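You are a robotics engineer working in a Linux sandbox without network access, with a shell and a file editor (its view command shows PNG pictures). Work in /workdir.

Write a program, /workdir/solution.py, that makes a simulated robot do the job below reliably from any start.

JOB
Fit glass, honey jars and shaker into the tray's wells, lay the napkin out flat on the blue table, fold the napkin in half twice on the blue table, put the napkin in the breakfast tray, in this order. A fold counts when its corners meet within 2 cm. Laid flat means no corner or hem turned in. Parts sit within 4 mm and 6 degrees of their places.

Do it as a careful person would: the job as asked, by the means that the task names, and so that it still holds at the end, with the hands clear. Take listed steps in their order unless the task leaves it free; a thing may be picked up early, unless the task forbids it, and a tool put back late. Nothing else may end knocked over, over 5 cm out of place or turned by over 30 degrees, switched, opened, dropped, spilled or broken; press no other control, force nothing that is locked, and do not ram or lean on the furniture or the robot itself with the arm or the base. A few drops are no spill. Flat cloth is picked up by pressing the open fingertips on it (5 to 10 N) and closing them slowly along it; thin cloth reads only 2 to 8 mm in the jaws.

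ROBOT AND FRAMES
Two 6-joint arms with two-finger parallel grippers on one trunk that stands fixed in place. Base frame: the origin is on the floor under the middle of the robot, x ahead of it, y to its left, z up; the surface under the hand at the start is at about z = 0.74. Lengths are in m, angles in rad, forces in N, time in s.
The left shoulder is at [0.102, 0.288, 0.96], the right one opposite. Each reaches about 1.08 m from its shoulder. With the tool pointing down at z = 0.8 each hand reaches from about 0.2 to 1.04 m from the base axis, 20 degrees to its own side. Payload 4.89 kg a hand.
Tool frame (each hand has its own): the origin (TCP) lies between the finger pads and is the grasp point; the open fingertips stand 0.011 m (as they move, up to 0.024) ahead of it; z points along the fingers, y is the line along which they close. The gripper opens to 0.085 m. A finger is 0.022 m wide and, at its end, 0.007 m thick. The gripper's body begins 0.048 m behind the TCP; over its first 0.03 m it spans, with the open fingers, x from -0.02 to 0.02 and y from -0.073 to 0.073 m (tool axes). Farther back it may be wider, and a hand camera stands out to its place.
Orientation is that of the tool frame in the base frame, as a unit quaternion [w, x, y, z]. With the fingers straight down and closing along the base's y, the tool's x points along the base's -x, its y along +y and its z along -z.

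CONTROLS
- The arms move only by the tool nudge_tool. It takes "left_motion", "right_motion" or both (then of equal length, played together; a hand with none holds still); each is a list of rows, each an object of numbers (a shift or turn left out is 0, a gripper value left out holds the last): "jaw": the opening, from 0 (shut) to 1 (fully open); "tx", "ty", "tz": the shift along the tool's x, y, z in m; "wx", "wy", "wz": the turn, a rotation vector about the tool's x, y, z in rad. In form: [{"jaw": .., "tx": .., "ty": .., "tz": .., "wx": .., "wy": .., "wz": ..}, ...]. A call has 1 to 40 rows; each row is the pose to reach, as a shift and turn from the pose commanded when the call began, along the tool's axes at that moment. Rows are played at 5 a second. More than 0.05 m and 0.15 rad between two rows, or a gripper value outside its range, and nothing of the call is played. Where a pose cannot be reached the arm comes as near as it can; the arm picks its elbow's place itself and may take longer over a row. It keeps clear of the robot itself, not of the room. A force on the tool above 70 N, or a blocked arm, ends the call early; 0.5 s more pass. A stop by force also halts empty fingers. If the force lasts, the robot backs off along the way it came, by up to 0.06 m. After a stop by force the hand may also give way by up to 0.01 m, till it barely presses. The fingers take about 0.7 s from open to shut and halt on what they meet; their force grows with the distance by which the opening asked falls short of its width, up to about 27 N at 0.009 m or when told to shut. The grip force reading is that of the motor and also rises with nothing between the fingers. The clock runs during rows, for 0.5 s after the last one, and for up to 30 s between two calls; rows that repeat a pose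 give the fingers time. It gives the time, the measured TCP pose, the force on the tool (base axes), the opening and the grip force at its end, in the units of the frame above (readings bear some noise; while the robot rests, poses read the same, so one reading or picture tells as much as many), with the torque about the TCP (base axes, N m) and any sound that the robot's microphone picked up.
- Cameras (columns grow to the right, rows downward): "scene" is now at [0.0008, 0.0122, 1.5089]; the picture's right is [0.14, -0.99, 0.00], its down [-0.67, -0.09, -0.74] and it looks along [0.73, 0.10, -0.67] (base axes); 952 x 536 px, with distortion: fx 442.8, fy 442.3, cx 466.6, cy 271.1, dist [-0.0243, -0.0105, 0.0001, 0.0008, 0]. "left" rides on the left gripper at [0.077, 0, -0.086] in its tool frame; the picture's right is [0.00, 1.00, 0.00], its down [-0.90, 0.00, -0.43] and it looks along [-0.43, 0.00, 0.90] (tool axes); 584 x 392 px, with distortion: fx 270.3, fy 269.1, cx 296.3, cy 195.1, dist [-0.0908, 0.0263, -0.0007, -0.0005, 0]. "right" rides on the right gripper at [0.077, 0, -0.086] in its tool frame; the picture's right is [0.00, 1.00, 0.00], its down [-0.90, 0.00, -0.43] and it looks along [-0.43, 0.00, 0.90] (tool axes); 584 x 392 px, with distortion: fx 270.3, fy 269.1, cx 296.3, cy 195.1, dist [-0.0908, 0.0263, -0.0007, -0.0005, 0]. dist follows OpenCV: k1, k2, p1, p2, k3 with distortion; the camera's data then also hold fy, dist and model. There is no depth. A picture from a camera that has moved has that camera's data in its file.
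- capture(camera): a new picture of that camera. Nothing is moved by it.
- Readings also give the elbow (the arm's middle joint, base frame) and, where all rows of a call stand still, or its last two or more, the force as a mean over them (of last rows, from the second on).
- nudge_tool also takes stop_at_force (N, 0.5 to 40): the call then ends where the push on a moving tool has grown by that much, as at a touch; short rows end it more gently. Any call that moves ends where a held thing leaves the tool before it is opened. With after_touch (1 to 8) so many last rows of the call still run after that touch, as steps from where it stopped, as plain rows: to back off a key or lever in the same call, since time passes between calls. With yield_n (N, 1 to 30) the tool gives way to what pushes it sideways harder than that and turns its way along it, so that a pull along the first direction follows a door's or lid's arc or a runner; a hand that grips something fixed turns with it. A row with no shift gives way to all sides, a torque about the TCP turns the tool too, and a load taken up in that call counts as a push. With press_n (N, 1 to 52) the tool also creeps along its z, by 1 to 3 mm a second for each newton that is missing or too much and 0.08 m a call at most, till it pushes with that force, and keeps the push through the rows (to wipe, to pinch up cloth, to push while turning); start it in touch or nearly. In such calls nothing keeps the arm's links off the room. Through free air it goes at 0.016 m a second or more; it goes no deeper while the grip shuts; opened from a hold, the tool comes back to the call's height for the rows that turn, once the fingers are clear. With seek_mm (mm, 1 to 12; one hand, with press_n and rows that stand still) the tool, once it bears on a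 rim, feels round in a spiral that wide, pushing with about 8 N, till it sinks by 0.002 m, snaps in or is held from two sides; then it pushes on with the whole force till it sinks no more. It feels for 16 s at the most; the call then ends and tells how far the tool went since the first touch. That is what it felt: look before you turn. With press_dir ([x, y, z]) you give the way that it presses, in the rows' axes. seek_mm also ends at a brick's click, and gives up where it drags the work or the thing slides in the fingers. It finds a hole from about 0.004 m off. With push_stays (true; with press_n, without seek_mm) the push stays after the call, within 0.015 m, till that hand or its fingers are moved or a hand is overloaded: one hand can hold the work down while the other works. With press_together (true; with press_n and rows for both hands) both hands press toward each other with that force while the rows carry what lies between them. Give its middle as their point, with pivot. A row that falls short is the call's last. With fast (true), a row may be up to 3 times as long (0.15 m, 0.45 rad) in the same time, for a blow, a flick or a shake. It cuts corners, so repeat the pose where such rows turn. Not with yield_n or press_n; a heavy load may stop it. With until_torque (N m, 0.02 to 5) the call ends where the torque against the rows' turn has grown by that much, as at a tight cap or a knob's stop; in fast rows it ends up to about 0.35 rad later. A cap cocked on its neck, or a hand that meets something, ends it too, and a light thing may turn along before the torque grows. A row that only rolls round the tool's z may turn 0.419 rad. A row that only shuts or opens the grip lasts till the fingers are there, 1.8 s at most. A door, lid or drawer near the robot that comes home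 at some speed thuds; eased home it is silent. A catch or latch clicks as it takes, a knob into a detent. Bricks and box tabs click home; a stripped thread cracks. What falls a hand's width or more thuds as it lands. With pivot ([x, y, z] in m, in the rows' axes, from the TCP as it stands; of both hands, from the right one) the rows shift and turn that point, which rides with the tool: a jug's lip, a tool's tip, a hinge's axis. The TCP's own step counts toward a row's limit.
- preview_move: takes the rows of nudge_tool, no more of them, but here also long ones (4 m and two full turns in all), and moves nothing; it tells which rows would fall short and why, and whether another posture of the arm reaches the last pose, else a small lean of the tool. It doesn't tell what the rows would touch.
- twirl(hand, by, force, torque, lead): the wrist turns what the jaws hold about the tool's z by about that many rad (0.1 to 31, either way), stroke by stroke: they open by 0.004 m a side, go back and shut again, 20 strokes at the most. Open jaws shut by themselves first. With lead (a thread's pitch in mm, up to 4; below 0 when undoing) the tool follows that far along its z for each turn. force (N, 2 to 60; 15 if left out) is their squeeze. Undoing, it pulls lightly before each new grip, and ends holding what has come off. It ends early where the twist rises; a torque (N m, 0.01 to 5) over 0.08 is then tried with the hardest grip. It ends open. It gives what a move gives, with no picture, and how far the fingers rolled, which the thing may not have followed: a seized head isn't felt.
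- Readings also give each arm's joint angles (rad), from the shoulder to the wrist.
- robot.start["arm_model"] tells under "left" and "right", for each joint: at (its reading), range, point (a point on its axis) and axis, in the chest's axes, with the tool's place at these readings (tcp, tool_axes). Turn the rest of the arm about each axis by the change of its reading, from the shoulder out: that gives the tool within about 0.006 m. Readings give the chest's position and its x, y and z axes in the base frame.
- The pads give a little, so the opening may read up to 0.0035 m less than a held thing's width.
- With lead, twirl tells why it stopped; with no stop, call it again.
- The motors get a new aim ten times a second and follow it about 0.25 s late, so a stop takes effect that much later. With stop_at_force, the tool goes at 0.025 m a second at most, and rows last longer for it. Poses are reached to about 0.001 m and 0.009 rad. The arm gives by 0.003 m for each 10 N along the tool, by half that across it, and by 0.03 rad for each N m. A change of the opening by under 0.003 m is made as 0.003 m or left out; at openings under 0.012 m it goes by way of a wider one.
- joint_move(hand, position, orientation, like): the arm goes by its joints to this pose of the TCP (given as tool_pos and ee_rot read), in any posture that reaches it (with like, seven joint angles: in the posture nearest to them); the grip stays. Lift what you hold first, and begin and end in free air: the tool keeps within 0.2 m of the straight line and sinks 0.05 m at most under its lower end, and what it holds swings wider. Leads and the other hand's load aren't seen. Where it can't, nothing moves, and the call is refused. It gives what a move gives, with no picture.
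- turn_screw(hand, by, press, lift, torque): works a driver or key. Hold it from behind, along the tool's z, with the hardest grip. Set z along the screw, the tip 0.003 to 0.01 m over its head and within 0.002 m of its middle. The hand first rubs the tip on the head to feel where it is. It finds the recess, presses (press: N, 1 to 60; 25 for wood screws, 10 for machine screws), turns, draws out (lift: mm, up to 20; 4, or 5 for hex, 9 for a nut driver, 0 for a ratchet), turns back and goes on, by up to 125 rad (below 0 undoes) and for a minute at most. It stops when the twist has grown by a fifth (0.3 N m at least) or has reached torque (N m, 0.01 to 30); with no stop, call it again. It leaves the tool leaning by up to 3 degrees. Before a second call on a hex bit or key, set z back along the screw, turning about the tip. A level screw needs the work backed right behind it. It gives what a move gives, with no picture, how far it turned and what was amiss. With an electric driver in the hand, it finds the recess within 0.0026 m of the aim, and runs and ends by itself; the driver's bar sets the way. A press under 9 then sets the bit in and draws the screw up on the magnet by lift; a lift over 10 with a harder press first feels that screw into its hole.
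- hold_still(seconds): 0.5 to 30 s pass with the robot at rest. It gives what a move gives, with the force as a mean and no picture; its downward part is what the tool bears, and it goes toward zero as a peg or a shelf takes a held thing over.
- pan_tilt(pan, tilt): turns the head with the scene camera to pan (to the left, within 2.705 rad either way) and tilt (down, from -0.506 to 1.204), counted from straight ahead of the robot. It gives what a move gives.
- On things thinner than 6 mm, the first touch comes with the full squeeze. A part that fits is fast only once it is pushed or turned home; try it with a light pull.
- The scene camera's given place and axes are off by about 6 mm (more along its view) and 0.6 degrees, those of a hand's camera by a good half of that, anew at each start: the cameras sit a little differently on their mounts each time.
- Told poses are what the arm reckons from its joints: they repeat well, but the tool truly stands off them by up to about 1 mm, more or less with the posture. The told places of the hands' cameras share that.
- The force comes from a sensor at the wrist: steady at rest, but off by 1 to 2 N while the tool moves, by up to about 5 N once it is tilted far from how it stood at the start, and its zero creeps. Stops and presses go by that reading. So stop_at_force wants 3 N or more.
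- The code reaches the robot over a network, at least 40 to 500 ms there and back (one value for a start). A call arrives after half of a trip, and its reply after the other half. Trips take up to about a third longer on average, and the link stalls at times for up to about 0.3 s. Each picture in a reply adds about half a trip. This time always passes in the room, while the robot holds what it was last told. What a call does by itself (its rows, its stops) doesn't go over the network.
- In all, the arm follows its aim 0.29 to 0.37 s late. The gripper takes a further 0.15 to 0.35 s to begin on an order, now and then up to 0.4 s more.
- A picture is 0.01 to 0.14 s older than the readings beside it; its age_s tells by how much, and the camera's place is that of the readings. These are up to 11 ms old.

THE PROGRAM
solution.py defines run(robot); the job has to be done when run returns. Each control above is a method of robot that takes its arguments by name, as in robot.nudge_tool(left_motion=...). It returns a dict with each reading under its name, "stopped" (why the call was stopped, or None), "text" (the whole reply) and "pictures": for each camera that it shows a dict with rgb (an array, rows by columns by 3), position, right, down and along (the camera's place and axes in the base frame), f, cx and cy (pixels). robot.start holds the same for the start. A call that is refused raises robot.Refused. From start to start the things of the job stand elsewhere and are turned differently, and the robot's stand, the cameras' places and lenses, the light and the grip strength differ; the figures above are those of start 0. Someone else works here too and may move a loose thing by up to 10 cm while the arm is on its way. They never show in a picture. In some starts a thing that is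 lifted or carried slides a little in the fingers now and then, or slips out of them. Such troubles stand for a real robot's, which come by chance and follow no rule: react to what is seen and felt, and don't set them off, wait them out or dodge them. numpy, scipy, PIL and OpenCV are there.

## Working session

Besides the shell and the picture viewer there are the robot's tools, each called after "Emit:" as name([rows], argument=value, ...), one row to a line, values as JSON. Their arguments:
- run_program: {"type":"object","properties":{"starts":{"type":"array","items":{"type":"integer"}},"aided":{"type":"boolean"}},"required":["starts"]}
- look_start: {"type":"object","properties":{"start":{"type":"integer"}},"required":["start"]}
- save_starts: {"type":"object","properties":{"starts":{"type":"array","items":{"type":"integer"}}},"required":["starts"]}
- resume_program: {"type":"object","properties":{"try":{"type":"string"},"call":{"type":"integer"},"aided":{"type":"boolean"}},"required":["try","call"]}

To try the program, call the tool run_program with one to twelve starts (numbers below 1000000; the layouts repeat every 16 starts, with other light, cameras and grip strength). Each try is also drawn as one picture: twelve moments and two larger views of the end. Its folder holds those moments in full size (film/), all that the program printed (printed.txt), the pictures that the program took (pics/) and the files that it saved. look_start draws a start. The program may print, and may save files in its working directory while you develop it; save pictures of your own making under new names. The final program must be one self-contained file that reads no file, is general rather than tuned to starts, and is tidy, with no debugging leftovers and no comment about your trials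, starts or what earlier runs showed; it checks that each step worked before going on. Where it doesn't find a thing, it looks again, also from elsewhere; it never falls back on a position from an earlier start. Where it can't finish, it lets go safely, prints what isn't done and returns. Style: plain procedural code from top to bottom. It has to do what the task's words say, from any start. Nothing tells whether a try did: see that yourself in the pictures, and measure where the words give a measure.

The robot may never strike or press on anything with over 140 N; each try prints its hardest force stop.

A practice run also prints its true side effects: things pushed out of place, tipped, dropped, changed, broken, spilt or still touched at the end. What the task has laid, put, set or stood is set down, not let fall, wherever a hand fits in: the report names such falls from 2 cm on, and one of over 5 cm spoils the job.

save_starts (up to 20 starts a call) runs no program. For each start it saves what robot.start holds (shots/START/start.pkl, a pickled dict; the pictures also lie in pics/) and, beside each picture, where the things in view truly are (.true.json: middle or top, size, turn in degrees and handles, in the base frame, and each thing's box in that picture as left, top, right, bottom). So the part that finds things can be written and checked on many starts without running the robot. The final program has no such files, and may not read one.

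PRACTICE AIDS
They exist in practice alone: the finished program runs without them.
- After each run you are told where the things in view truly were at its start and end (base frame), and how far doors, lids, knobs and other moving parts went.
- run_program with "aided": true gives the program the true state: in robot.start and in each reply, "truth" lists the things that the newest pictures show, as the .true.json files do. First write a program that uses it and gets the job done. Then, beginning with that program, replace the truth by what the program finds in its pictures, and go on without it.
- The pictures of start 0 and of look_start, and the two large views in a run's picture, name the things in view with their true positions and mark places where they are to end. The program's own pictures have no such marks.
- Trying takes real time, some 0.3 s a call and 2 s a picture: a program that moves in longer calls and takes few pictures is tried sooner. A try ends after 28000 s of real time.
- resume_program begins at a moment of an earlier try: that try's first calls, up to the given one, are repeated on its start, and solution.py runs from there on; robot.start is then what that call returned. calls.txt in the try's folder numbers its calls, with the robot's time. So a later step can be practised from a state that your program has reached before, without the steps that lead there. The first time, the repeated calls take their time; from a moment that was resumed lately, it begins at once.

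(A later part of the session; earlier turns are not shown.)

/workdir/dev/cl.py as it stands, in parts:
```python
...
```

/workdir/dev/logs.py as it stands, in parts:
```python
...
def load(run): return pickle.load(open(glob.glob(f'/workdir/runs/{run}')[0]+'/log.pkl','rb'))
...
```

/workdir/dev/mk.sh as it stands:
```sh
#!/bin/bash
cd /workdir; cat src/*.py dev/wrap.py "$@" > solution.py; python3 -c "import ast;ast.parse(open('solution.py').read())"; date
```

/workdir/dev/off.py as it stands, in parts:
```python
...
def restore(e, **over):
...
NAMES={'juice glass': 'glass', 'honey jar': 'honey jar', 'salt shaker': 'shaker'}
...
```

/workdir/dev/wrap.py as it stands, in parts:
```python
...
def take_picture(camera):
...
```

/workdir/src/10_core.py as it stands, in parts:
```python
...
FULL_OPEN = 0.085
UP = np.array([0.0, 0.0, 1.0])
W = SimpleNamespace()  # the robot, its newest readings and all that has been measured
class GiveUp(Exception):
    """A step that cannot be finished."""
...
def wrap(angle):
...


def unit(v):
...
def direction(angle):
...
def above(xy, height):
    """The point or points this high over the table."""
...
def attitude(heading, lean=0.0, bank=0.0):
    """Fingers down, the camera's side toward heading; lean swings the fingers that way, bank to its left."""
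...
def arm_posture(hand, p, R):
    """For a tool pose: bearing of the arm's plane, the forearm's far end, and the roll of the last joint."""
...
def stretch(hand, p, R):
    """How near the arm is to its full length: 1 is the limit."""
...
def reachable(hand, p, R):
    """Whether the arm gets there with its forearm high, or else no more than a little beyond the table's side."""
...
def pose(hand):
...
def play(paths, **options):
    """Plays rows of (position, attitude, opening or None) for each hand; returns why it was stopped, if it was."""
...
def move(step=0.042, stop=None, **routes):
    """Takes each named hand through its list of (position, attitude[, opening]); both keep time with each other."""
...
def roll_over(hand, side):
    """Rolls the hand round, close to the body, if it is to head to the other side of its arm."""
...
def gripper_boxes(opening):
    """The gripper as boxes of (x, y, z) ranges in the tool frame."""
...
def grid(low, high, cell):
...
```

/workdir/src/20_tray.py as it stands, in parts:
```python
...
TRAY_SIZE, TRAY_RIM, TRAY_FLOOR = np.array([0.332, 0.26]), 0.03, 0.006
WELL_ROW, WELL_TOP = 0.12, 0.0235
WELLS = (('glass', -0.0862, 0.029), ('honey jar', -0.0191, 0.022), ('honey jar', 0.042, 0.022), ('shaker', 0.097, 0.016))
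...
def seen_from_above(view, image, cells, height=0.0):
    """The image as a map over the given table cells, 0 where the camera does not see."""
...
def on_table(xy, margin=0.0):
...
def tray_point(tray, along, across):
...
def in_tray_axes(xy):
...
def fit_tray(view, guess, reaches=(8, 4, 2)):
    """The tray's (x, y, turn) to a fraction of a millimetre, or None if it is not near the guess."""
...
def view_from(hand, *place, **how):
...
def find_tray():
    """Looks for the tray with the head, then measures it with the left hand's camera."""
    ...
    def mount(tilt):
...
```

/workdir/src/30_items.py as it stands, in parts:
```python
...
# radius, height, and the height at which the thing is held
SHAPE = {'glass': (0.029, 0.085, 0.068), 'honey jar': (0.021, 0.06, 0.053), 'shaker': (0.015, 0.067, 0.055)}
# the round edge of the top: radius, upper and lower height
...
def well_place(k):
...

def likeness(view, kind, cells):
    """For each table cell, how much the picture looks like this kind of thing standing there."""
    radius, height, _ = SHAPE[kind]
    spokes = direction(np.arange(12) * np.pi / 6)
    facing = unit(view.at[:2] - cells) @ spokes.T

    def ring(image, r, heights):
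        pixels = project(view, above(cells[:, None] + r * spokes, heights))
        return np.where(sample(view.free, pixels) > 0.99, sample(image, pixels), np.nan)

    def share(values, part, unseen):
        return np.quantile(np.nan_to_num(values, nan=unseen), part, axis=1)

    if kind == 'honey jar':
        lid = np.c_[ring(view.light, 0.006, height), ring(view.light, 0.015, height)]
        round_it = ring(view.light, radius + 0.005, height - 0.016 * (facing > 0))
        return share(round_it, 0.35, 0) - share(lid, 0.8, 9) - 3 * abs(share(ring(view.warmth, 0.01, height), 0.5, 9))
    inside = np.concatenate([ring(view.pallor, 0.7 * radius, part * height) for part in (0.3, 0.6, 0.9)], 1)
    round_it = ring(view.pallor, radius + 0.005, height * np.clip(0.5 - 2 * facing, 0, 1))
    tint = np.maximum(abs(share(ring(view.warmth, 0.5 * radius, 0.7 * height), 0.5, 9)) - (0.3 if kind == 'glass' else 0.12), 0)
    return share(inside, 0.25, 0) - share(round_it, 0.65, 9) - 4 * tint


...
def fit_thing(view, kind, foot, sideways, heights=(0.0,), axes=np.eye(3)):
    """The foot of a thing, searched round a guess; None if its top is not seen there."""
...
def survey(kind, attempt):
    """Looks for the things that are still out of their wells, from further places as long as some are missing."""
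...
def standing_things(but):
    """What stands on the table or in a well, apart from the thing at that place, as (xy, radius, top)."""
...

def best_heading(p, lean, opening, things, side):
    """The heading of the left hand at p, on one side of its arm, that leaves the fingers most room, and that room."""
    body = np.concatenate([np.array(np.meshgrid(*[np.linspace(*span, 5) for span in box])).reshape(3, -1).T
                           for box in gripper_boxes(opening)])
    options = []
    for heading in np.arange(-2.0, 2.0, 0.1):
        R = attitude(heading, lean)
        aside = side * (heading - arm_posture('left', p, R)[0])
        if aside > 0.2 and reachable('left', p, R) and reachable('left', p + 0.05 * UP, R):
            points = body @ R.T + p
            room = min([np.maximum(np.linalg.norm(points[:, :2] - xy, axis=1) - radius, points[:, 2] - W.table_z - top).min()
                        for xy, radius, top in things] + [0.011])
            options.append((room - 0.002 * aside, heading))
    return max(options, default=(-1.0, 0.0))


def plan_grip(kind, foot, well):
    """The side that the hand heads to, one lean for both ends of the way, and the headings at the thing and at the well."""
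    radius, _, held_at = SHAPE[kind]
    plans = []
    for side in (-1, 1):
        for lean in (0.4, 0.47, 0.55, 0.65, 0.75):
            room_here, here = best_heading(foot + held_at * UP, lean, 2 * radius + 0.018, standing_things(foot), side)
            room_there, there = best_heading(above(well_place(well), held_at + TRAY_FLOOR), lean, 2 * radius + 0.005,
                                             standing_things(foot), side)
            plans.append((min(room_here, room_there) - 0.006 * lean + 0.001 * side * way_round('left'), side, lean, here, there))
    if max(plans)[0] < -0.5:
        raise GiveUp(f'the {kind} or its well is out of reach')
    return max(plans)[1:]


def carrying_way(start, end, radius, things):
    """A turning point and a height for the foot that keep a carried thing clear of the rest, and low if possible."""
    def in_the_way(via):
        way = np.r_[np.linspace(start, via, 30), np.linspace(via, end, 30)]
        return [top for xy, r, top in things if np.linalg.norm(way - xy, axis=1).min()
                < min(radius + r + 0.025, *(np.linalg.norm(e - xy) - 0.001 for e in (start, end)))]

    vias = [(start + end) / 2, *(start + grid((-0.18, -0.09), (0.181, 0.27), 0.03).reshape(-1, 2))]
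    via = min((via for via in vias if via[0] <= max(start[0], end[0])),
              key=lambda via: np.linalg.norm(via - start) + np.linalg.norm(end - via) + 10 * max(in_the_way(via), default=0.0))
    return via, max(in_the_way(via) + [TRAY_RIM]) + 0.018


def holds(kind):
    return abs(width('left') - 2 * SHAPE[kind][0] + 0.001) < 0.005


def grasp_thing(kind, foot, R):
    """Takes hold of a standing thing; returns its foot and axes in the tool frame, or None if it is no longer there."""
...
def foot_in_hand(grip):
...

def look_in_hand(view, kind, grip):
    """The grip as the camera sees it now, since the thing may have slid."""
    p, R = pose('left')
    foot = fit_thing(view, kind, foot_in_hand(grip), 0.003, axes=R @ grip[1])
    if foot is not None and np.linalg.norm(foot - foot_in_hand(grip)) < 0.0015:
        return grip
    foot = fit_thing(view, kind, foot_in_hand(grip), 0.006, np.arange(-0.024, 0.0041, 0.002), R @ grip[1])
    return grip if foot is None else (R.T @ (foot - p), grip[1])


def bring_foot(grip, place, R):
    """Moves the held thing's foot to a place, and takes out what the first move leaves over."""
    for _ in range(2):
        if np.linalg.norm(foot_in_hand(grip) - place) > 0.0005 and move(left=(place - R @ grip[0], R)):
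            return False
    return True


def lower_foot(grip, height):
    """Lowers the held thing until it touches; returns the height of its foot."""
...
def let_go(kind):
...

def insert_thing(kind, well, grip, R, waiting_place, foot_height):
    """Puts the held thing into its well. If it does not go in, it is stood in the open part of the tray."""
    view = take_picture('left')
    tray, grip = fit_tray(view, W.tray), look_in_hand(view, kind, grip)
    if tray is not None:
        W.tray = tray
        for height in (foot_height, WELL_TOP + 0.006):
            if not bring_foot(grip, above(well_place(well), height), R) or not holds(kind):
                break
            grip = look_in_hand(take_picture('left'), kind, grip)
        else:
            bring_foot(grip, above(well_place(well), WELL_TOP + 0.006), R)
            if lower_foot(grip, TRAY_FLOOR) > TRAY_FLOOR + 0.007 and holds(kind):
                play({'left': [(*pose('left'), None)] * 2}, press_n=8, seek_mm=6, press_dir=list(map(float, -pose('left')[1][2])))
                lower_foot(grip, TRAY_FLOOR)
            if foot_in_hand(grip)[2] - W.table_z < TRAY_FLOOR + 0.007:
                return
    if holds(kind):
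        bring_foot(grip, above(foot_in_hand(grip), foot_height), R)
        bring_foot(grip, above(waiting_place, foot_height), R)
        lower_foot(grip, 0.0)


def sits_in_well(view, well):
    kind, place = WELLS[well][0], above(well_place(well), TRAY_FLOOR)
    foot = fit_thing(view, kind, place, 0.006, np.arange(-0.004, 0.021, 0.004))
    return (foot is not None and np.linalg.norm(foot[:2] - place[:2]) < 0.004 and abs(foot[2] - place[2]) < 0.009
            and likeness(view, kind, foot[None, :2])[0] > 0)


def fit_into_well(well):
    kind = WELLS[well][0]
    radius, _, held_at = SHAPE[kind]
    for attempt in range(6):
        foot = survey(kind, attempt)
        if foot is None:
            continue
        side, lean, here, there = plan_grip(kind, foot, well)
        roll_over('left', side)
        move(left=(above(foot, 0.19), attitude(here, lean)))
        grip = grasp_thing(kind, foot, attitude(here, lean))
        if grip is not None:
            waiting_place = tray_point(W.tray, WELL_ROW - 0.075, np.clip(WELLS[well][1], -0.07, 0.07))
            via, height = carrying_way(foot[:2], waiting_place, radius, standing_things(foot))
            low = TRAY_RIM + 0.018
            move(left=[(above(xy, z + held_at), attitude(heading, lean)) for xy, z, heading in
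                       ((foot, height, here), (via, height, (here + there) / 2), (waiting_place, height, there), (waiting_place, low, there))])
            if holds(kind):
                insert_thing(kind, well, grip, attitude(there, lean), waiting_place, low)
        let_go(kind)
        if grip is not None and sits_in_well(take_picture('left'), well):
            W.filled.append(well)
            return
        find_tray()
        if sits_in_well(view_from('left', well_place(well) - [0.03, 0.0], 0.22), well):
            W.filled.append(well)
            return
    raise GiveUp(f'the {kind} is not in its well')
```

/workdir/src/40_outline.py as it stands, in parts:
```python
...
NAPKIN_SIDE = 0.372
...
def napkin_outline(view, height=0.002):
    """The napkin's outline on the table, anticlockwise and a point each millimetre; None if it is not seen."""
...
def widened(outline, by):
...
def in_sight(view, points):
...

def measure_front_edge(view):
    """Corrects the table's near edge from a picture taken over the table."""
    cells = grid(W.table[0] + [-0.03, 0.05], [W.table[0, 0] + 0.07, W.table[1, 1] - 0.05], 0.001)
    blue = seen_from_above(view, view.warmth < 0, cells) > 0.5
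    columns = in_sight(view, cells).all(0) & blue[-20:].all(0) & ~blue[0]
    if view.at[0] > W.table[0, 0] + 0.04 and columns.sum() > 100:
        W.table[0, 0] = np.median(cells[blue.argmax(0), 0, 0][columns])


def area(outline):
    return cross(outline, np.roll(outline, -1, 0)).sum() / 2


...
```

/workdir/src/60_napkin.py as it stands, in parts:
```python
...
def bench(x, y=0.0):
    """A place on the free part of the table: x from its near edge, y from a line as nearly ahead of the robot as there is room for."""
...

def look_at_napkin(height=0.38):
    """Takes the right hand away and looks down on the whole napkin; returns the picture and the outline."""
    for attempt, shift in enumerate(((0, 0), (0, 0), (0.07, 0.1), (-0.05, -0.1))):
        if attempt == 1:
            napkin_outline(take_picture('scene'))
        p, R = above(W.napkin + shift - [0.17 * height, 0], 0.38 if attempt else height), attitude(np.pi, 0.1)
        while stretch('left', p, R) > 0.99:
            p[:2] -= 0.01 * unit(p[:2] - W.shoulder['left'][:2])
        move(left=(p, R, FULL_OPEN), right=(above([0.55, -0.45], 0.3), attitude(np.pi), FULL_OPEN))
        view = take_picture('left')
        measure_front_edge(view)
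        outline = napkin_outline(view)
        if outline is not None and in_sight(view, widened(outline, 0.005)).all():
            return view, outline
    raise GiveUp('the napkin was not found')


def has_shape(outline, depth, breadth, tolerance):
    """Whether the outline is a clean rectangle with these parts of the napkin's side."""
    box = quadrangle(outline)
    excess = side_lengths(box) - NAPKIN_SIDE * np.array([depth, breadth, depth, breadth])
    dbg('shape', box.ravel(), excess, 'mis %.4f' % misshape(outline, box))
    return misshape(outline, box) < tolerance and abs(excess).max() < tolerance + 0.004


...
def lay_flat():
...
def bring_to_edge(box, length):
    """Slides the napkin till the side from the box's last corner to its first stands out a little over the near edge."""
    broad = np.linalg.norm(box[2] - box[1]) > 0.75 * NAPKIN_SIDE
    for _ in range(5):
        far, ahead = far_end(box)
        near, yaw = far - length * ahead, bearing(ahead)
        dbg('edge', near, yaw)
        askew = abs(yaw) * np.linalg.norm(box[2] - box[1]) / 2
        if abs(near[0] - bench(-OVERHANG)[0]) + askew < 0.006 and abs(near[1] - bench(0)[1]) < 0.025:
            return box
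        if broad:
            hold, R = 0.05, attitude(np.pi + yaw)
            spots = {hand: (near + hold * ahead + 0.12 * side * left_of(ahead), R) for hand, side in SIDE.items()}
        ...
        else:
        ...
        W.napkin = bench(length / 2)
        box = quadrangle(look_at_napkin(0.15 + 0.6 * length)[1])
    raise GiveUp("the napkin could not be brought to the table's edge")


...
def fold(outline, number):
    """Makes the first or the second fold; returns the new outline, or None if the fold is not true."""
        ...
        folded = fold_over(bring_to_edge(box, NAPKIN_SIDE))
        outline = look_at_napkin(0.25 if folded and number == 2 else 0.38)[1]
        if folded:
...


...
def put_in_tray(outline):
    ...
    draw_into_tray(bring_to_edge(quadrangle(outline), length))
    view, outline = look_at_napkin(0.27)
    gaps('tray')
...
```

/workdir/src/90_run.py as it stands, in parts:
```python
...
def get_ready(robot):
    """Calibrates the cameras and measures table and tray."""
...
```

```bash
cd /workdir; grep -vE "^\[[0-9]+\] PIC.*(survey|calibrate|balance|get_ready|find_tray)" runs/017_start5/dev.txt | sed -E 's/, /,/g; s/0\././g; s/; napkin.*//; s/fit_into_well/fiw/g; s/<.*fiw//' | sed -n '12,62p' | cut -c1-200; echo; grep -n -B4 -A3 -i "left the\|leaves\|slip\|thud" runs/017_start12/dev.txt | sed -E 's/, /,/g; s/0\././g; s/; napkin.*//' | cut -c1-260 | head -14
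```

```text
[23] nudge 1 grasp_thing t 29.4 {'stop_at_force': 6} l [.8877,.2237,.8083] w .0764 
[24] PIC 13 left grasp_thing break [.819,.4] z .74; juice [.889,.223] z .74; honey [.788,.22] z .74; honey [.849,.094] z .74; salt  [.916,.119] z .74
[25] nudge 1 set_jaws t 31.8  l [.8875,.2242,.8085] w .0568 
[26] nudge 7 fiw t 34.5  l [.865,.3313,.8557] w .0568 
[27] PIC 14 left insert_thing break [.819,.4] z .74; juice [.869,.328] z .765 TILT 4; honey [.788,.22] z .74; honey [.849,.094] z .74; salt  [.916,.119] z .74
[28] nudge 2 bring_foot t 36.0  l [.9367,.3155,.8759] w .0568 
[29] nudge 1 bring_foot t 37.0  l [.9367,.3152,.8763] w .0568 
[30] PIC 15 left insert_thing break [.819,.4] z .74; juice [.941,.312] z .785 TILT 3; honey [.788,.22] z .74; honey [.849,.094] z .74; salt  [.916,.119] z .74
[31] nudge 1 bring_foot t 38.0  l [.9359,.3152,.8583] w .0568 
[32] nudge 1 bring_foot t 39.0  l [.937,.3148,.8577] w .0568 
[33] PIC 16 left insert_thing break [.819,.4] z .74; juice [.941,.312] z .766 TILT 3; honey [.788,.22] z .74; honey [.849,.094] z .74; salt  [.916,.119] z .74
[34] nudge 1 bring_foot t 4.0  l [.937,.3148,.8575] w .0568 
[35] nudge 1 bring_foot t 41.0  l [.9358,.3158,.8573] w .0568 
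[36] nudge 10 lower_foot t 42.8 {'stop_at_force': 5} l [.9359,.3159,.8491] w .0568 stopped in row 6 (left hand): the force on the tool changed by as much as was asked; the commanded pose now li
[37] nudge 2 insert_thing t 47.3 {'press_n': 8,'seek_mm': 6,'press_dir': [-.39250635139730744,-.007041549140810975,.9197223389145611]} l [.9353,.3183,.8408] w .0564 stopped in row 2 (left hand): it sa
[38] nudge 5 lower_foot t 48.5 {'stop_at_force': 5} l [.9351,.3183,.8407] w .0564 stopped in row 3 (left hand): the force on the tool changed by as much as was asked; the commanded pose now li
[39] nudge 1 set_jaws t 49.8  l [.936,.3184,.8406] w .0629 
[40] nudge 1 let_go t 5.8  l [.9355,.3185,.8789] w .0629 
[41] PIC 17 left fiw break [.819,.4] z .74; juice [.938,.318] z .744 TILT 9; honey [.788,.22] z .74; honey [.849,.094] z .74; salt  [.916,.119] z .74
[43] nudge 5 find_tray t 53.1  l [.7706,.4006,.9676] w .0848 
[45] nudge 5 fiw t 55.1  l [.8944,.3188,.8454] w .0848 
[46] PIC 20 left fiw break [.819,.4] z .74; juice [.938,.318] z .744 TILT 9; honey [.788,.22] z .74; honey [.849,.094] z .74; salt  [.916,.119] z .74
[47] nudge 7 survey t 57.4  l [.8175,.0677,.9551] w .0848 
[49] nudge 6 survey t 6.0  l [.6267,.169,.956] w .0848 
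[51] nudge 9 fiw t 63.2  l [.9387,.3248,.9283] w .0848 
[52] nudge 2 grasp_thing t 64.4  l [.9402,.3258,.875] w .076 
[53] PIC 23 left grasp_thing break [.819,.4] z .74; juice [.938,.318] z .744 TILT 9; honey [.788,.22] z .74; honey [.849,.094] z .74; salt  [.916,.119] z .74
[54] nudge 1 grasp_thing t 65.4  l [.9328,.3254,.854] w .076 
[55] nudge 1 grasp_thing t 67.8 {'stop_at_force': 6} l [.9337,.3247,.8137] w .076 
[56] PIC 24 left grasp_thing break [.819,.4] z .74; juice [.938,.318] z .744 TILT 9; honey [.788,.22] z .74; honey [.849,.094] z .74; salt  [.916,.119] z .74
[57] nudge 1 set_jaws t 69.9  l [.9334,.3246,.8139] w .0556 
[58] nudge 5 fiw t 71.6  l [.8645,.3314,.8559] w .0556 
[59] PIC 25 left insert_thing break [.819,.401] z .74; juice [.87,.326] z .786 TILT 6; honey [.788,.22] z .74; honey [.849,.094] z .74; salt  [.916,.119] z .74
[60] nudge 2 bring_foot t 72.9  l [.9396,.3178,.8562] w .0556 
[61] nudge 1 bring_foot t 73.8  l [.9395,.3182,.8557] w .0556 
[62] PIC 26 left insert_thing break [.819,.401] z .74; juice [.945,.313] z .786 TILT 7; honey [.788,.22] z .74; honey [.849,.094] z .74; salt  [.916,.119] z .74
[63] nudge 1 bring_foot t 75.0  l [.9395,.3167,.8399] w .0556 
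[64] nudge 1 bring_foot t 75.9  l [.9396,.3167,.8394] w .0556 
[65] PIC 27 left insert_thing break [.819,.401] z .74; juice [.945,.312] z .77 TILT 6; honey [.788,.22] z .74; honey [.849,.094] z .74; salt  [.916,.119] z .74
[66] nudge 10 lower_foot t 77.9 {'stop_at_force': 5} l [.9397,.3166,.8266] w .0556 stopped in row 6 (left hand): the force on the tool changed by as much as was asked; the commanded pose now li
[67] nudge 2 insert_thing t 92.3 {'press_n': 8,'seek_mm': 6,'press_dir': [-.3896284512214034,-.003437839243995572,.9209657166584122]} l [.9367,.3198,.8136] w .0556 stopped in row 2 (left hand): it san
[68] nudge 2 lower_foot t 93.7 {'stop_at_force': 5} l [.9368,.3197,.8136] w .0556 stopped in row 2 (left hand): the force on the tool changed by as much as was asked; the commanded pose now li
[69] nudge 1 set_jaws t 95.4  l [.9368,.3197,.8137] w .0631 
[70] nudge 2 let_go t 96.6  l [.9365,.3197,.8795] w .0631 
[71] PIC 28 left fiw break [.822,.398] z .74; juice [.944,.312] z .746; honey [.788,.22] z .74; honey [.849,.094] z .74; salt  [.916,.119] z .74
[73] nudge 5 find_tray t 98.7  l [.7707,.402,.9663] w .0853 
[75] nudge 5 fiw t 10.8  l [.8973,.3175,.8448] w .0853 
[76] PIC 31 left fiw break [.822,.398] z .74; juice [.944,.312] z .746; honey [.788,.22] z .74; honey [.849,.094] z .74; salt  [.916,.119] z .74
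[77] nudge 7 survey t 103.0  l [.7166,.1454,.9551] w .0853 
[79] nudge 3 fiw t 105.0  l [.7866,.2217,.9313] w .0853 
[80] nudge 2 grasp_thing t 106.8  l [.7868,.2218,.8745] w .0601 

87-[86] nudge 1 grasp_thing t 144.0  l [.7831,.1481,.8338] w .0484 
88-[87] nudge 1 grasp_thing t 146.6 {'stop_at_force': 6} l [.7841,.1486,.7936] w .0484 
89-[88] PIC 34 left grasp_thing<fit_into_well break [.855,.424] z .74; juice [.978,.339] z .746; honey [.974,.407] z .746; honey [.975,.468] z .746; salt  [.784,.147] z .74
90-[89] nudge 1 set_jaws t 149.6  l [.784,.1486,.7937] w .03 
91:[90] nudge 15 fit_into_well t 151.3  l [.8065,.2159,.8416] w .0 stopped in row 5 (left hand): the held thing left the tool; the commanded pose is now the measured one
92-[91] nudge 1 set_jaws t 153.1  l [.8065,.216,.8418] w .0347 
93-[92] nudge 1 let_go t 154.3  l [.8063,.2162,.8789] w .0347 
94-[93] PIC 35 left fit_into_well break [.855,.424] z .74; juice [.978,.339] z .746; honey [.974,.407] z .746; honey [.975,.468] z .746; salt  [.779,.198] z .734 TILT 90
```

```bash
cd /workdir; python3 - <<'E'
s=open('src/30_items.py').read()
s=s.replace("SHAPE = {'glass': (0.029, 0.085, 0.068), 'honey jar': (0.021, 0.06, 0.053), 'shaker': (0.015, 0.067, 0.055)}",
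            "SHAPE = {'glass': (0.029, 0.085, 0.064), 'honey jar': (0.021, 0.06, 0.05), 'shaker': (0.015, 0.067, 0.052)}")
a=s.index('def best_heading('); b=s.index('def plan_grip(')
s=s[:a]+'''def gripper_points(opening):
    return np.concatenate([np.array(np.meshgrid(*[np.linspace(*span, 4) for span in box])).reshape(3, -1).T for box in gripper_boxes(opening)])


def room_for(points, things):
    """The least distance between the points and the standing things."""
    return min([np.maximum(np.linalg.norm(points[..., :2] - xy, axis=-1) - radius, points[..., 2] - W.table_z - top).min()
                for xy, radius, top in things], default=1.0)


def best_heading(p, lean, opening, things, side):
    """The heading of the left hand at p, on one side of its arm, that leaves the fingers most room, and that room."""
    body, options = gripper_points(opening), []
    for heading in np.arange(-2.0, 2.0, 0.1):
        R = attitude(heading, lean)
        aside = side * (heading - arm_posture('left', p, R)[0])
        if aside > 0.2 and reachable('left', p, R) and reachable('left', p + 0.05 * UP, R):
            options.append((min(room_for(body @ R.T + p, things), 0.011) - 0.002 * aside, heading))
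    return max(options, default=(-1.0, 0.0))


'''+s[b:]
a=s.index('def carrying_way('); b=s.index('def holds(')
s=s[:a]+'''def carrying_way(kind, start, end, R):
    """The foot's way as two lists of points: low over the table to the tray's side, and from there over its rim."""
    radius, _, held_at = SHAPE[kind]
    things, rim = standing_things(start), TRAY_RIM + 0.016
    if (abs(in_tray_axes(start)) < TRAY_SIZE / 2).all():
        height = rim if in_tray_axes(start)[0] > WELL_ROW - 0.03 else TRAY_FLOOR + 0.01
        return [], [above(start, height), above(end, height)]
    body = np.r_[gripper_points(2 * radius) @ R.T + held_at * UP, np.c_[radius * direction(np.arange(16) * np.pi / 8), np.zeros(16)]]
    wanted = min(0.012, room_for(body + above(start, 0.009), things) - 0.001)

    def clear(way):
        return all(room_for(np.linspace(a, b, 14)[:, None] + body, things) > wanted for a, b in zip(way, way[1:]))

    gates = [tray_point(W.tray, along, -TRAY_SIZE[1] / 2 - radius - 0.015) for along in np.arange(-0.1, 0.05, 0.024)]
    vias = [via for via in start[:2] + grid((-0.15, -0.09), (0.1, 0.13), 0.03).reshape(-1, 2) if in_tray_axes(via)[1] < in_tray_axes(gates[0])[1]]
    for via, gate in sorted(((via, gate) for via in vias for gate in gates if on_table(via, 0.04) and via[0] < max(start[0], gate[0]) + 0.001),
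                            key=lambda way: np.linalg.norm(way[0] - start[:2]) + np.linalg.norm(way[1] - way[0]) + 2 * np.linalg.norm(end - way[1])):
        low, high = [above(xy, 0.009) for xy in (start, via, gate)], [above(gate, rim), above(end, rim)]
        if clear(high) and clear(low):
            return low, high
    height = next(h for h in np.arange(rim, 0.2, 0.008) if h > 0.11 or clear([above(start, h), above(end, h)]))
    return [], [above(start, height), above(end, height)]


'''+s[b:]
a=s.index('def look_in_hand('); b=s.index('def bring_foot(')
s=s[:a]+'''def grip_kept(kind, grip, view=None):
    """Whether the thing is still where it was taken: it has neither slid in the fingers nor left them."""
    if not holds(kind):
        return False
    view, axes = view or take_picture('left'), pose('left')[1] @ grip[1]
    foot = fit_thing(view, kind, foot_in_hand(grip), 0.004, axes=axes)
    dbg('edge kept', kind, None if foot is None else foot - foot_in_hand(grip), W.response)
    return foot is not None and np.linalg.norm(foot - foot_in_hand(grip)) < 0.002


'''+s[b:]
a=s.index('def insert_thing('); b=s.index('def sits_in_well(')
s=s[:a]+'''def carry_to_tray(kind, well, grip, foot, R):
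    """Carries the thing to the open floor before its well, where its attitude is R; returns whether the grip held."""
    start = pose('left')[1]
    for way, attitudes in zip(carrying_way(kind, foot, waiting_place(well), start), ([start] * 3, [start, R])):
        if way:
            move(step=0.026, left=[(point - held @ grip[0], held) for point, held in zip(way, attitudes)])
            view = take_picture('left')
            if not grip_kept(kind, grip, view):
                return False
    tray = fit_tray(view, W.tray)
    if tray is not None:
        W.tray = tray
    return tray is not None


def insert_thing(kind, well, grip, R):
    """Puts the held thing into its well; returns whether it went in. If not, it is brought back over the open floor."""
    clear_of_wells = WELL_TOP + 0.012
    move(step=0.026, left=[(above(xy, clear_of_wells) - R @ grip[0], R) for xy in (foot_in_hand(grip), well_place(well))])
    if bring_foot(grip, above(well_place(well), WELL_TOP + 0.006), R) and grip_kept(kind, grip):
        if lower_foot(grip, TRAY_FLOOR) > TRAY_FLOOR + 0.007 and holds(kind):
            play({'left': [(*pose('left'), None)] * 2}, press_n=8, seek_mm=6, press_dir=list(map(float, -pose('left')[1][2])))
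            lower_foot(grip, TRAY_FLOOR)
        if foot_in_hand(grip)[2] - W.table_z < TRAY_FLOOR + 0.007:
            return True
    if holds(kind):
        move(step=0.026, left=[(above(xy, clear_of_wells + 0.02) - R @ grip[0], R) for xy in (foot_in_hand(grip), waiting_place(well))])
    return False


'''+s[b:]
a=s.index('def fit_into_well(')
s=s[:a]+'''def fit_into_well(well):
    kind = WELLS[well][0]
    for attempt in range(8):
        foot = survey(kind, attempt)
        if foot is None:
            continue
        side, lean, here, there = plan_grip(kind, foot, well)
        roll_over('left', side)
        move(left=(above(foot, 0.19), attitude(here, lean)))
        grip, inserted = grasp_thing(kind, foot, attitude(here, lean)), False
        if grip is not None:
            on_flat = in_tray_axes(foot)[0] < WELL_ROW - 0.03 or in_tray_axes(foot)[1] < -TRAY_SIZE[1] / 2
            R = attitude(there, lean)
            inserted = carry_to_tray(kind, well, grip, foot_in_hand(grip), R) and on_flat and insert_thing(kind, well, grip, R)
            if not inserted and holds(kind):
                lower_foot(grip, 0.0)
        let_go(kind)
        if inserted and sits_in_well(take_picture('left'), well):
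            W.filled.append(well)
            return
        find_tray()
        if inserted and sits_in_well(view_from('left', well_place(well) - [0.03, 0.0], 0.22), well):
            W.filled.append(well)
            return
    raise GiveUp(f'the {kind} is not in its well')
'''
s=s.replace('''def likeness(''','''def waiting_place(k):
    """A place on the tray's open floor, in front of the well."""
    return tray_point(W.tray, WELL_ROW - 0.078, np.clip(WELLS[k][1], -0.07, 0.07))


def likeness(''',1)
open('src/30_items.py','w').write(s)

s=open('src/40_outline.py').read()
a=s.index('def measure_front_edge('); b=s.index('def area(')
s=s[:a]+'''def measure_front_edge():
    """Measures the table's near edge from over the table, where its front face is hidden."""
    for x in (0.21, 0.25, 0.18):
        move(left=(above(W.table[0] * [1, 0] + [x, 0.05], 0.25), attitude(np.pi, 0.2), FULL_OPEN))
        view = take_picture('left')
        cells = grid(W.table[0] + [-0.04, 0.05], [W.table[0, 0] + 0.07, W.table[1, 1] - 0.05], 0.001)
        blue = seen_from_above(view, view.warmth < 0, cells) > 0.5
        columns = in_sight(view, cells).all(0) & blue[-20:].all(0) & ~blue[0]
        if columns.sum() > 100:
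            W.table[0, 0] = np.median(cells[blue.argmax(0), 0, 0][columns])
            dbg('edge table', W.table[0, 0], columns.sum())
            return
    raise GiveUp("the table's near edge was not found")


'''+s[b:]
open('src/40_outline.py','w').write(s)

s=open('src/60_napkin.py').read()
a=s.index('def look_at_napkin('); b=s.index('def has_shape(')
s=s[:a]+'''def look_at_napkin(size=NAPKIN_SIDE):
    """Takes the right hand away and looks down on the whole napkin; returns the picture and the outline."""
    for attempt, shift in enumerate(((0, 0), (0, 0), (0.06, 0.08), (0.06, -0.08))):
        if attempt == 1:
            size = NAPKIN_SIDE
            napkin_outline(take_picture('scene'))
        p, R = above(W.napkin + shift - [0.3 * size, 0], 0.13 + 0.8 * size), attitude(np.pi, -0.1)
        while stretch('left', p, R) > 0.99:
            p[:2] -= 0.01 * unit(p[:2] - W.shoulder['left'][:2])
        move(left=(p, R, FULL_OPEN), right=(above([0.55, -0.45], 0.3), attitude(np.pi), FULL_OPEN))
        view = take_picture('left')
        outline = napkin_outline(view)
        if outline is not None and in_sight(view, widened(outline, 0.005)).all():
            return view, outline
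    raise GiveUp('the napkin was not found')


'''+s[b:]
s=s.replace("look_at_napkin(0.15 + 0.6 * length)","look_at_napkin(length)").replace("look_at_napkin(0.25 if folded and number == 2 else 0.38)","look_at_napkin(NAPKIN_SIDE / (number if folded else 1))").replace("look_at_napkin(0.27)","look_at_napkin(NAPKIN_SIDE / 2)")
open('src/60_napkin.py','w').write(s)
E
cat > dev/m_all.py <<'E'
def _main(robot):
    get_ready(robot); dbg('ready', W.mount['left'], W.mount['right'], W.tray, W.table_z, W.table)
    for well in range(4): fit_into_well(well)
    print('items', W.calls, end='; '); W.cloth = True
    W.napkin = bench(0.2, -0.1)
    measure_front_edge()
    outline = lay_flat(); print('flat', W.calls, end='; ')
    for k in (1, 2):
        outline = fold(outline, k)
        if outline is None: return
    put_in_tray(outline)
E
dev/mk.sh dev/cl.py dev/m_all.py; cd dev; cat > t9.py <<'E'
from off import *
import json
def dbg(*a): pass
e=load('034_start0')[1]; restore(e)
for s in range(16):
    T=json.load(open(glob.glob(f'../shots/{s}/**/*scene*.true.json',recursive=True)[0])); T=T if isinstance(T,list) else T.get('things',T)
    tr=[t for t in T if t['name']=='breakfast tray'][0]; W.tray=np.r_[tr['centre'][:2],wrap(np.radians(tr['yaw'])+np.pi)]
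    W.loose=[(NAMES[t['name']],above(t['centre'][:2],0)) for t in T if t['name'] in NAMES]; W.filled=[]; out=[]
    for well in range(4):
        kind=WELLS[well][0]; fs=[f for k,f in W.loose if k==kind]
        if not fs: break
        foot=min(fs,key=lambda f:np.linalg.norm(f[:2]-W.tray[:2])); t=time.time()
        side,lean,here,there=plan_grip(kind,foot,well); low,high=carrying_way(kind,foot,waiting_place(well),attitude(here,lean))
        ok=all(reachable('left',p+SHAPE[kind][2]*UP,attitude(here,lean)) for p in low+high[:1])
        out.append(f"{lean} {here:.1f}>{there:.1f} low {sum(np.linalg.norm(a-b) for a,b in zip(low,low[1:])):.2f} hi {np.linalg.norm(high[1]-high[0]):.2f}@{high[0][2]-0.74:.3f} {'' if ok else 'UNREACH'} {time.time()-t:.1f}s")
        W.loose=[(k,f) for k,f in W.loose if f is not foot]; W.filled.append(well)
    print(s,' | '.join(out))
E
python3 t9.py
```

```text
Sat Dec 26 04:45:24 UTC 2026
0 0.4 -0.3>-0.2 low 0.04 hi 0.10@0.046  0.2s | 0.4 -0.3>-1.1 low 0.05 hi 0.16@0.046  0.2s | 0.4 0.0>1.2 low 0.14 hi 0.21@0.046 UNREACH 0.2s | 0.4 -0.4>0.0 low 0.16 hi 0.23@0.046  0.2s
1 0.4 -0.3>-0.2 low 0.00 hi 0.12@0.046  0.3s | 0.4 -0.7>-1.1 low 0.02 hi 0.15@0.046  0.2s | 0.4 0.0>1.3 low 0.14 hi 0.21@0.046 UNREACH 0.2s | 0.4 0.1>1.6 low 0.09 hi 0.23@0.046 UNREACH 0.2s
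2 0.4 -0.3>-0.2 low 0.04 hi 0.11@0.046  0.1s | 0.65 -0.3>-0.9 low 0.05 hi 0.17@0.046  0.2s | 0.47 -0.4>0.0 low 0.13 hi 0.21@0.046  0.2s | 0.47 0.0>0.5 low 0.16 hi 0.25@0.046 UNREACH 0.2s
3 0.4 -0.3>-0.2 low 0.01 hi 0.11@0.046  0.2s | 0.4 -0.3>-1.1 low 0.06 hi 0.15@0.046  0.2s | 0.4 0.0>1.3 low 0.17 hi 0.21@0.046 UNREACH 0.2s | 0.4 0.0>1.3 low 0.15 hi 0.23@0.046 UNREACH 0.2s
4 0.4 -0.3>-0.2 low 0.00 hi 0.14@0.046  0.3s | 0.4 -0.3>-1.1 low 0.05 hi 0.16@0.046  0.2s | 0.4 0.1>1.4 low 0.04 hi 0.21@0.046 UNREACH 0.2s | 0.4 0.0>1.6 low 0.16 hi 0.23@0.046 UNREACH 0.1s
5 0.4 -0.3>-0.2 low 0.03 hi 0.10@0.046  0.2s | 0.4 -0.3>-1.1 low 0.03 hi 0.15@0.046  0.2s | 0.4 -0.5>-1.0 low 0.14 hi 0.21@0.046  0.2s | 0.4 0.0>1.6 low 0.13 hi 0.23@0.046 UNREACH 0.2s
6 0.4 -0.3>-0.2 low 0.02 hi 0.10@0.046  0.2s | 0.4 -0.3>-1.0 low 0.05 hi 0.16@0.046  0.2s | 0.4 0.0>1.4 low 0.12 hi 0.21@0.046 UNREACH 0.2s | 0.4 0.0>1.6 low 0.14 hi 0.24@0.046 UNREACH 0.2s
7 0.4 -0.3>-0.2 low 0.05 hi 0.10@0.046  0.2s | 0.4 -0.3>-1.2 low 0.03 hi 0.15@0.046  0.2s | 0.4 0.0>1.3 low 0.16 hi 0.21@0.046 UNREACH 0.2s | 0.4 0.0>1.5 low 0.14 hi 0.23@0.046 UNREACH 0.2s
8 0.4 -0.3>-0.2 low 0.00 hi 0.15@0.046  0.4s | 0.4 -0.3>-1.1 low 0.01 hi 0.15@0.046  0.2s | 0.4 0.0>1.3 low 0.15 hi 0.21@0.046 UNREACH 0.2s | 0.4 0.1>1.5 low 0.10 hi 0.23@0.046 UNREACH 0.2s
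9 0.4 -0.3>-0.2 low 0.04 hi 0.10@0.046  0.2s | 0.4 -0.3>-1.1 low 0.04 hi 0.16@0.046  0.2s | 0.4 0.1>1.3 low 0.11 hi 0.21@0.046 UNREACH 0.2s | 0.4 0.0>1.5 low 0.20 hi 0.23@0.046 UNREACH 0.1s
10 0.4 -0.3>-0.2 low 0.05 hi 0.10@0.046  0.2s | 0.4 -0.3>-1.1 low 0.04 hi 0.16@0.046  0.2s | 0.4 0.0>1.3 low 0.13 hi 0.21@0.046 UNREACH 0.2s | 0.4 0.0>1.5 low 0.17 hi 0.23@0.046 UNREACH 0.1s
11 0.4 -0.3>-0.2 low 0.07 hi 0.10@0.046  0.2s | 0.4 -0.4>-1.1 low 0.08 hi 0.15@0.046  0.2s | 0.4 0.1>1.3 low 0.15 hi 0.21@0.046 UNREACH 0.2s | 0.4 0.0>1.6 low 0.20 hi 0.23@0.046 UNREACH 0.1s
12 0.4 -0.3>-0.2 low 0.02 hi 0.10@0.046  0.2s | 0.4 -0.8>-1.1 low 0.06 hi 0.15@0.046  0.2s | 0.4 0.0>1.3 low 0.17 hi 0.21@0.046 UNREACH 0.1s | 0.4 0.0>1.5 low 0.14 hi 0.23@0.046 UNREACH 0.2s
13 0.4 -0.3>-0.2 low 0.00 hi 0.14@0.046  0.3s | 0.4 -1.1>-1.0 low 0.02 hi 0.15@0.046  0.2s | 0.4 0.0>1.4 low 0.14 hi 0.21@0.046 UNREACH 0.2s | 0.4 0.1>1.6 low 0.09 hi 0.24@0.046 UNREACH 0.2s
14 0.4 -0.3>-0.2 low 0.04 hi 0.10@0.046  0.2s | 0.4 -0.4>-1.1 low 0.03 hi 0.16@0.046  0.2s | 0.4 0.0>1.3 low 0.15 hi 0.21@0.046 UNREACH 0.2s | 0.4 0.1>1.4 low 0.10 hi 0.23@0.046 UNREACH 0.2s
15 0.4 -0.3>-0.2 low 0.07 hi 0.10@0.046  0.2s | 0.4 -0.3>-1.1 low 0.07 hi 0.15@0.046  0.2s | 0.4 0.0>1.3 low 0.17 hi 0.21@0.046 UNREACH 0.2s | 0.4 0.0>1.5 low 0.16 hi 0.23@0.046 UNREACH 0.2s
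```

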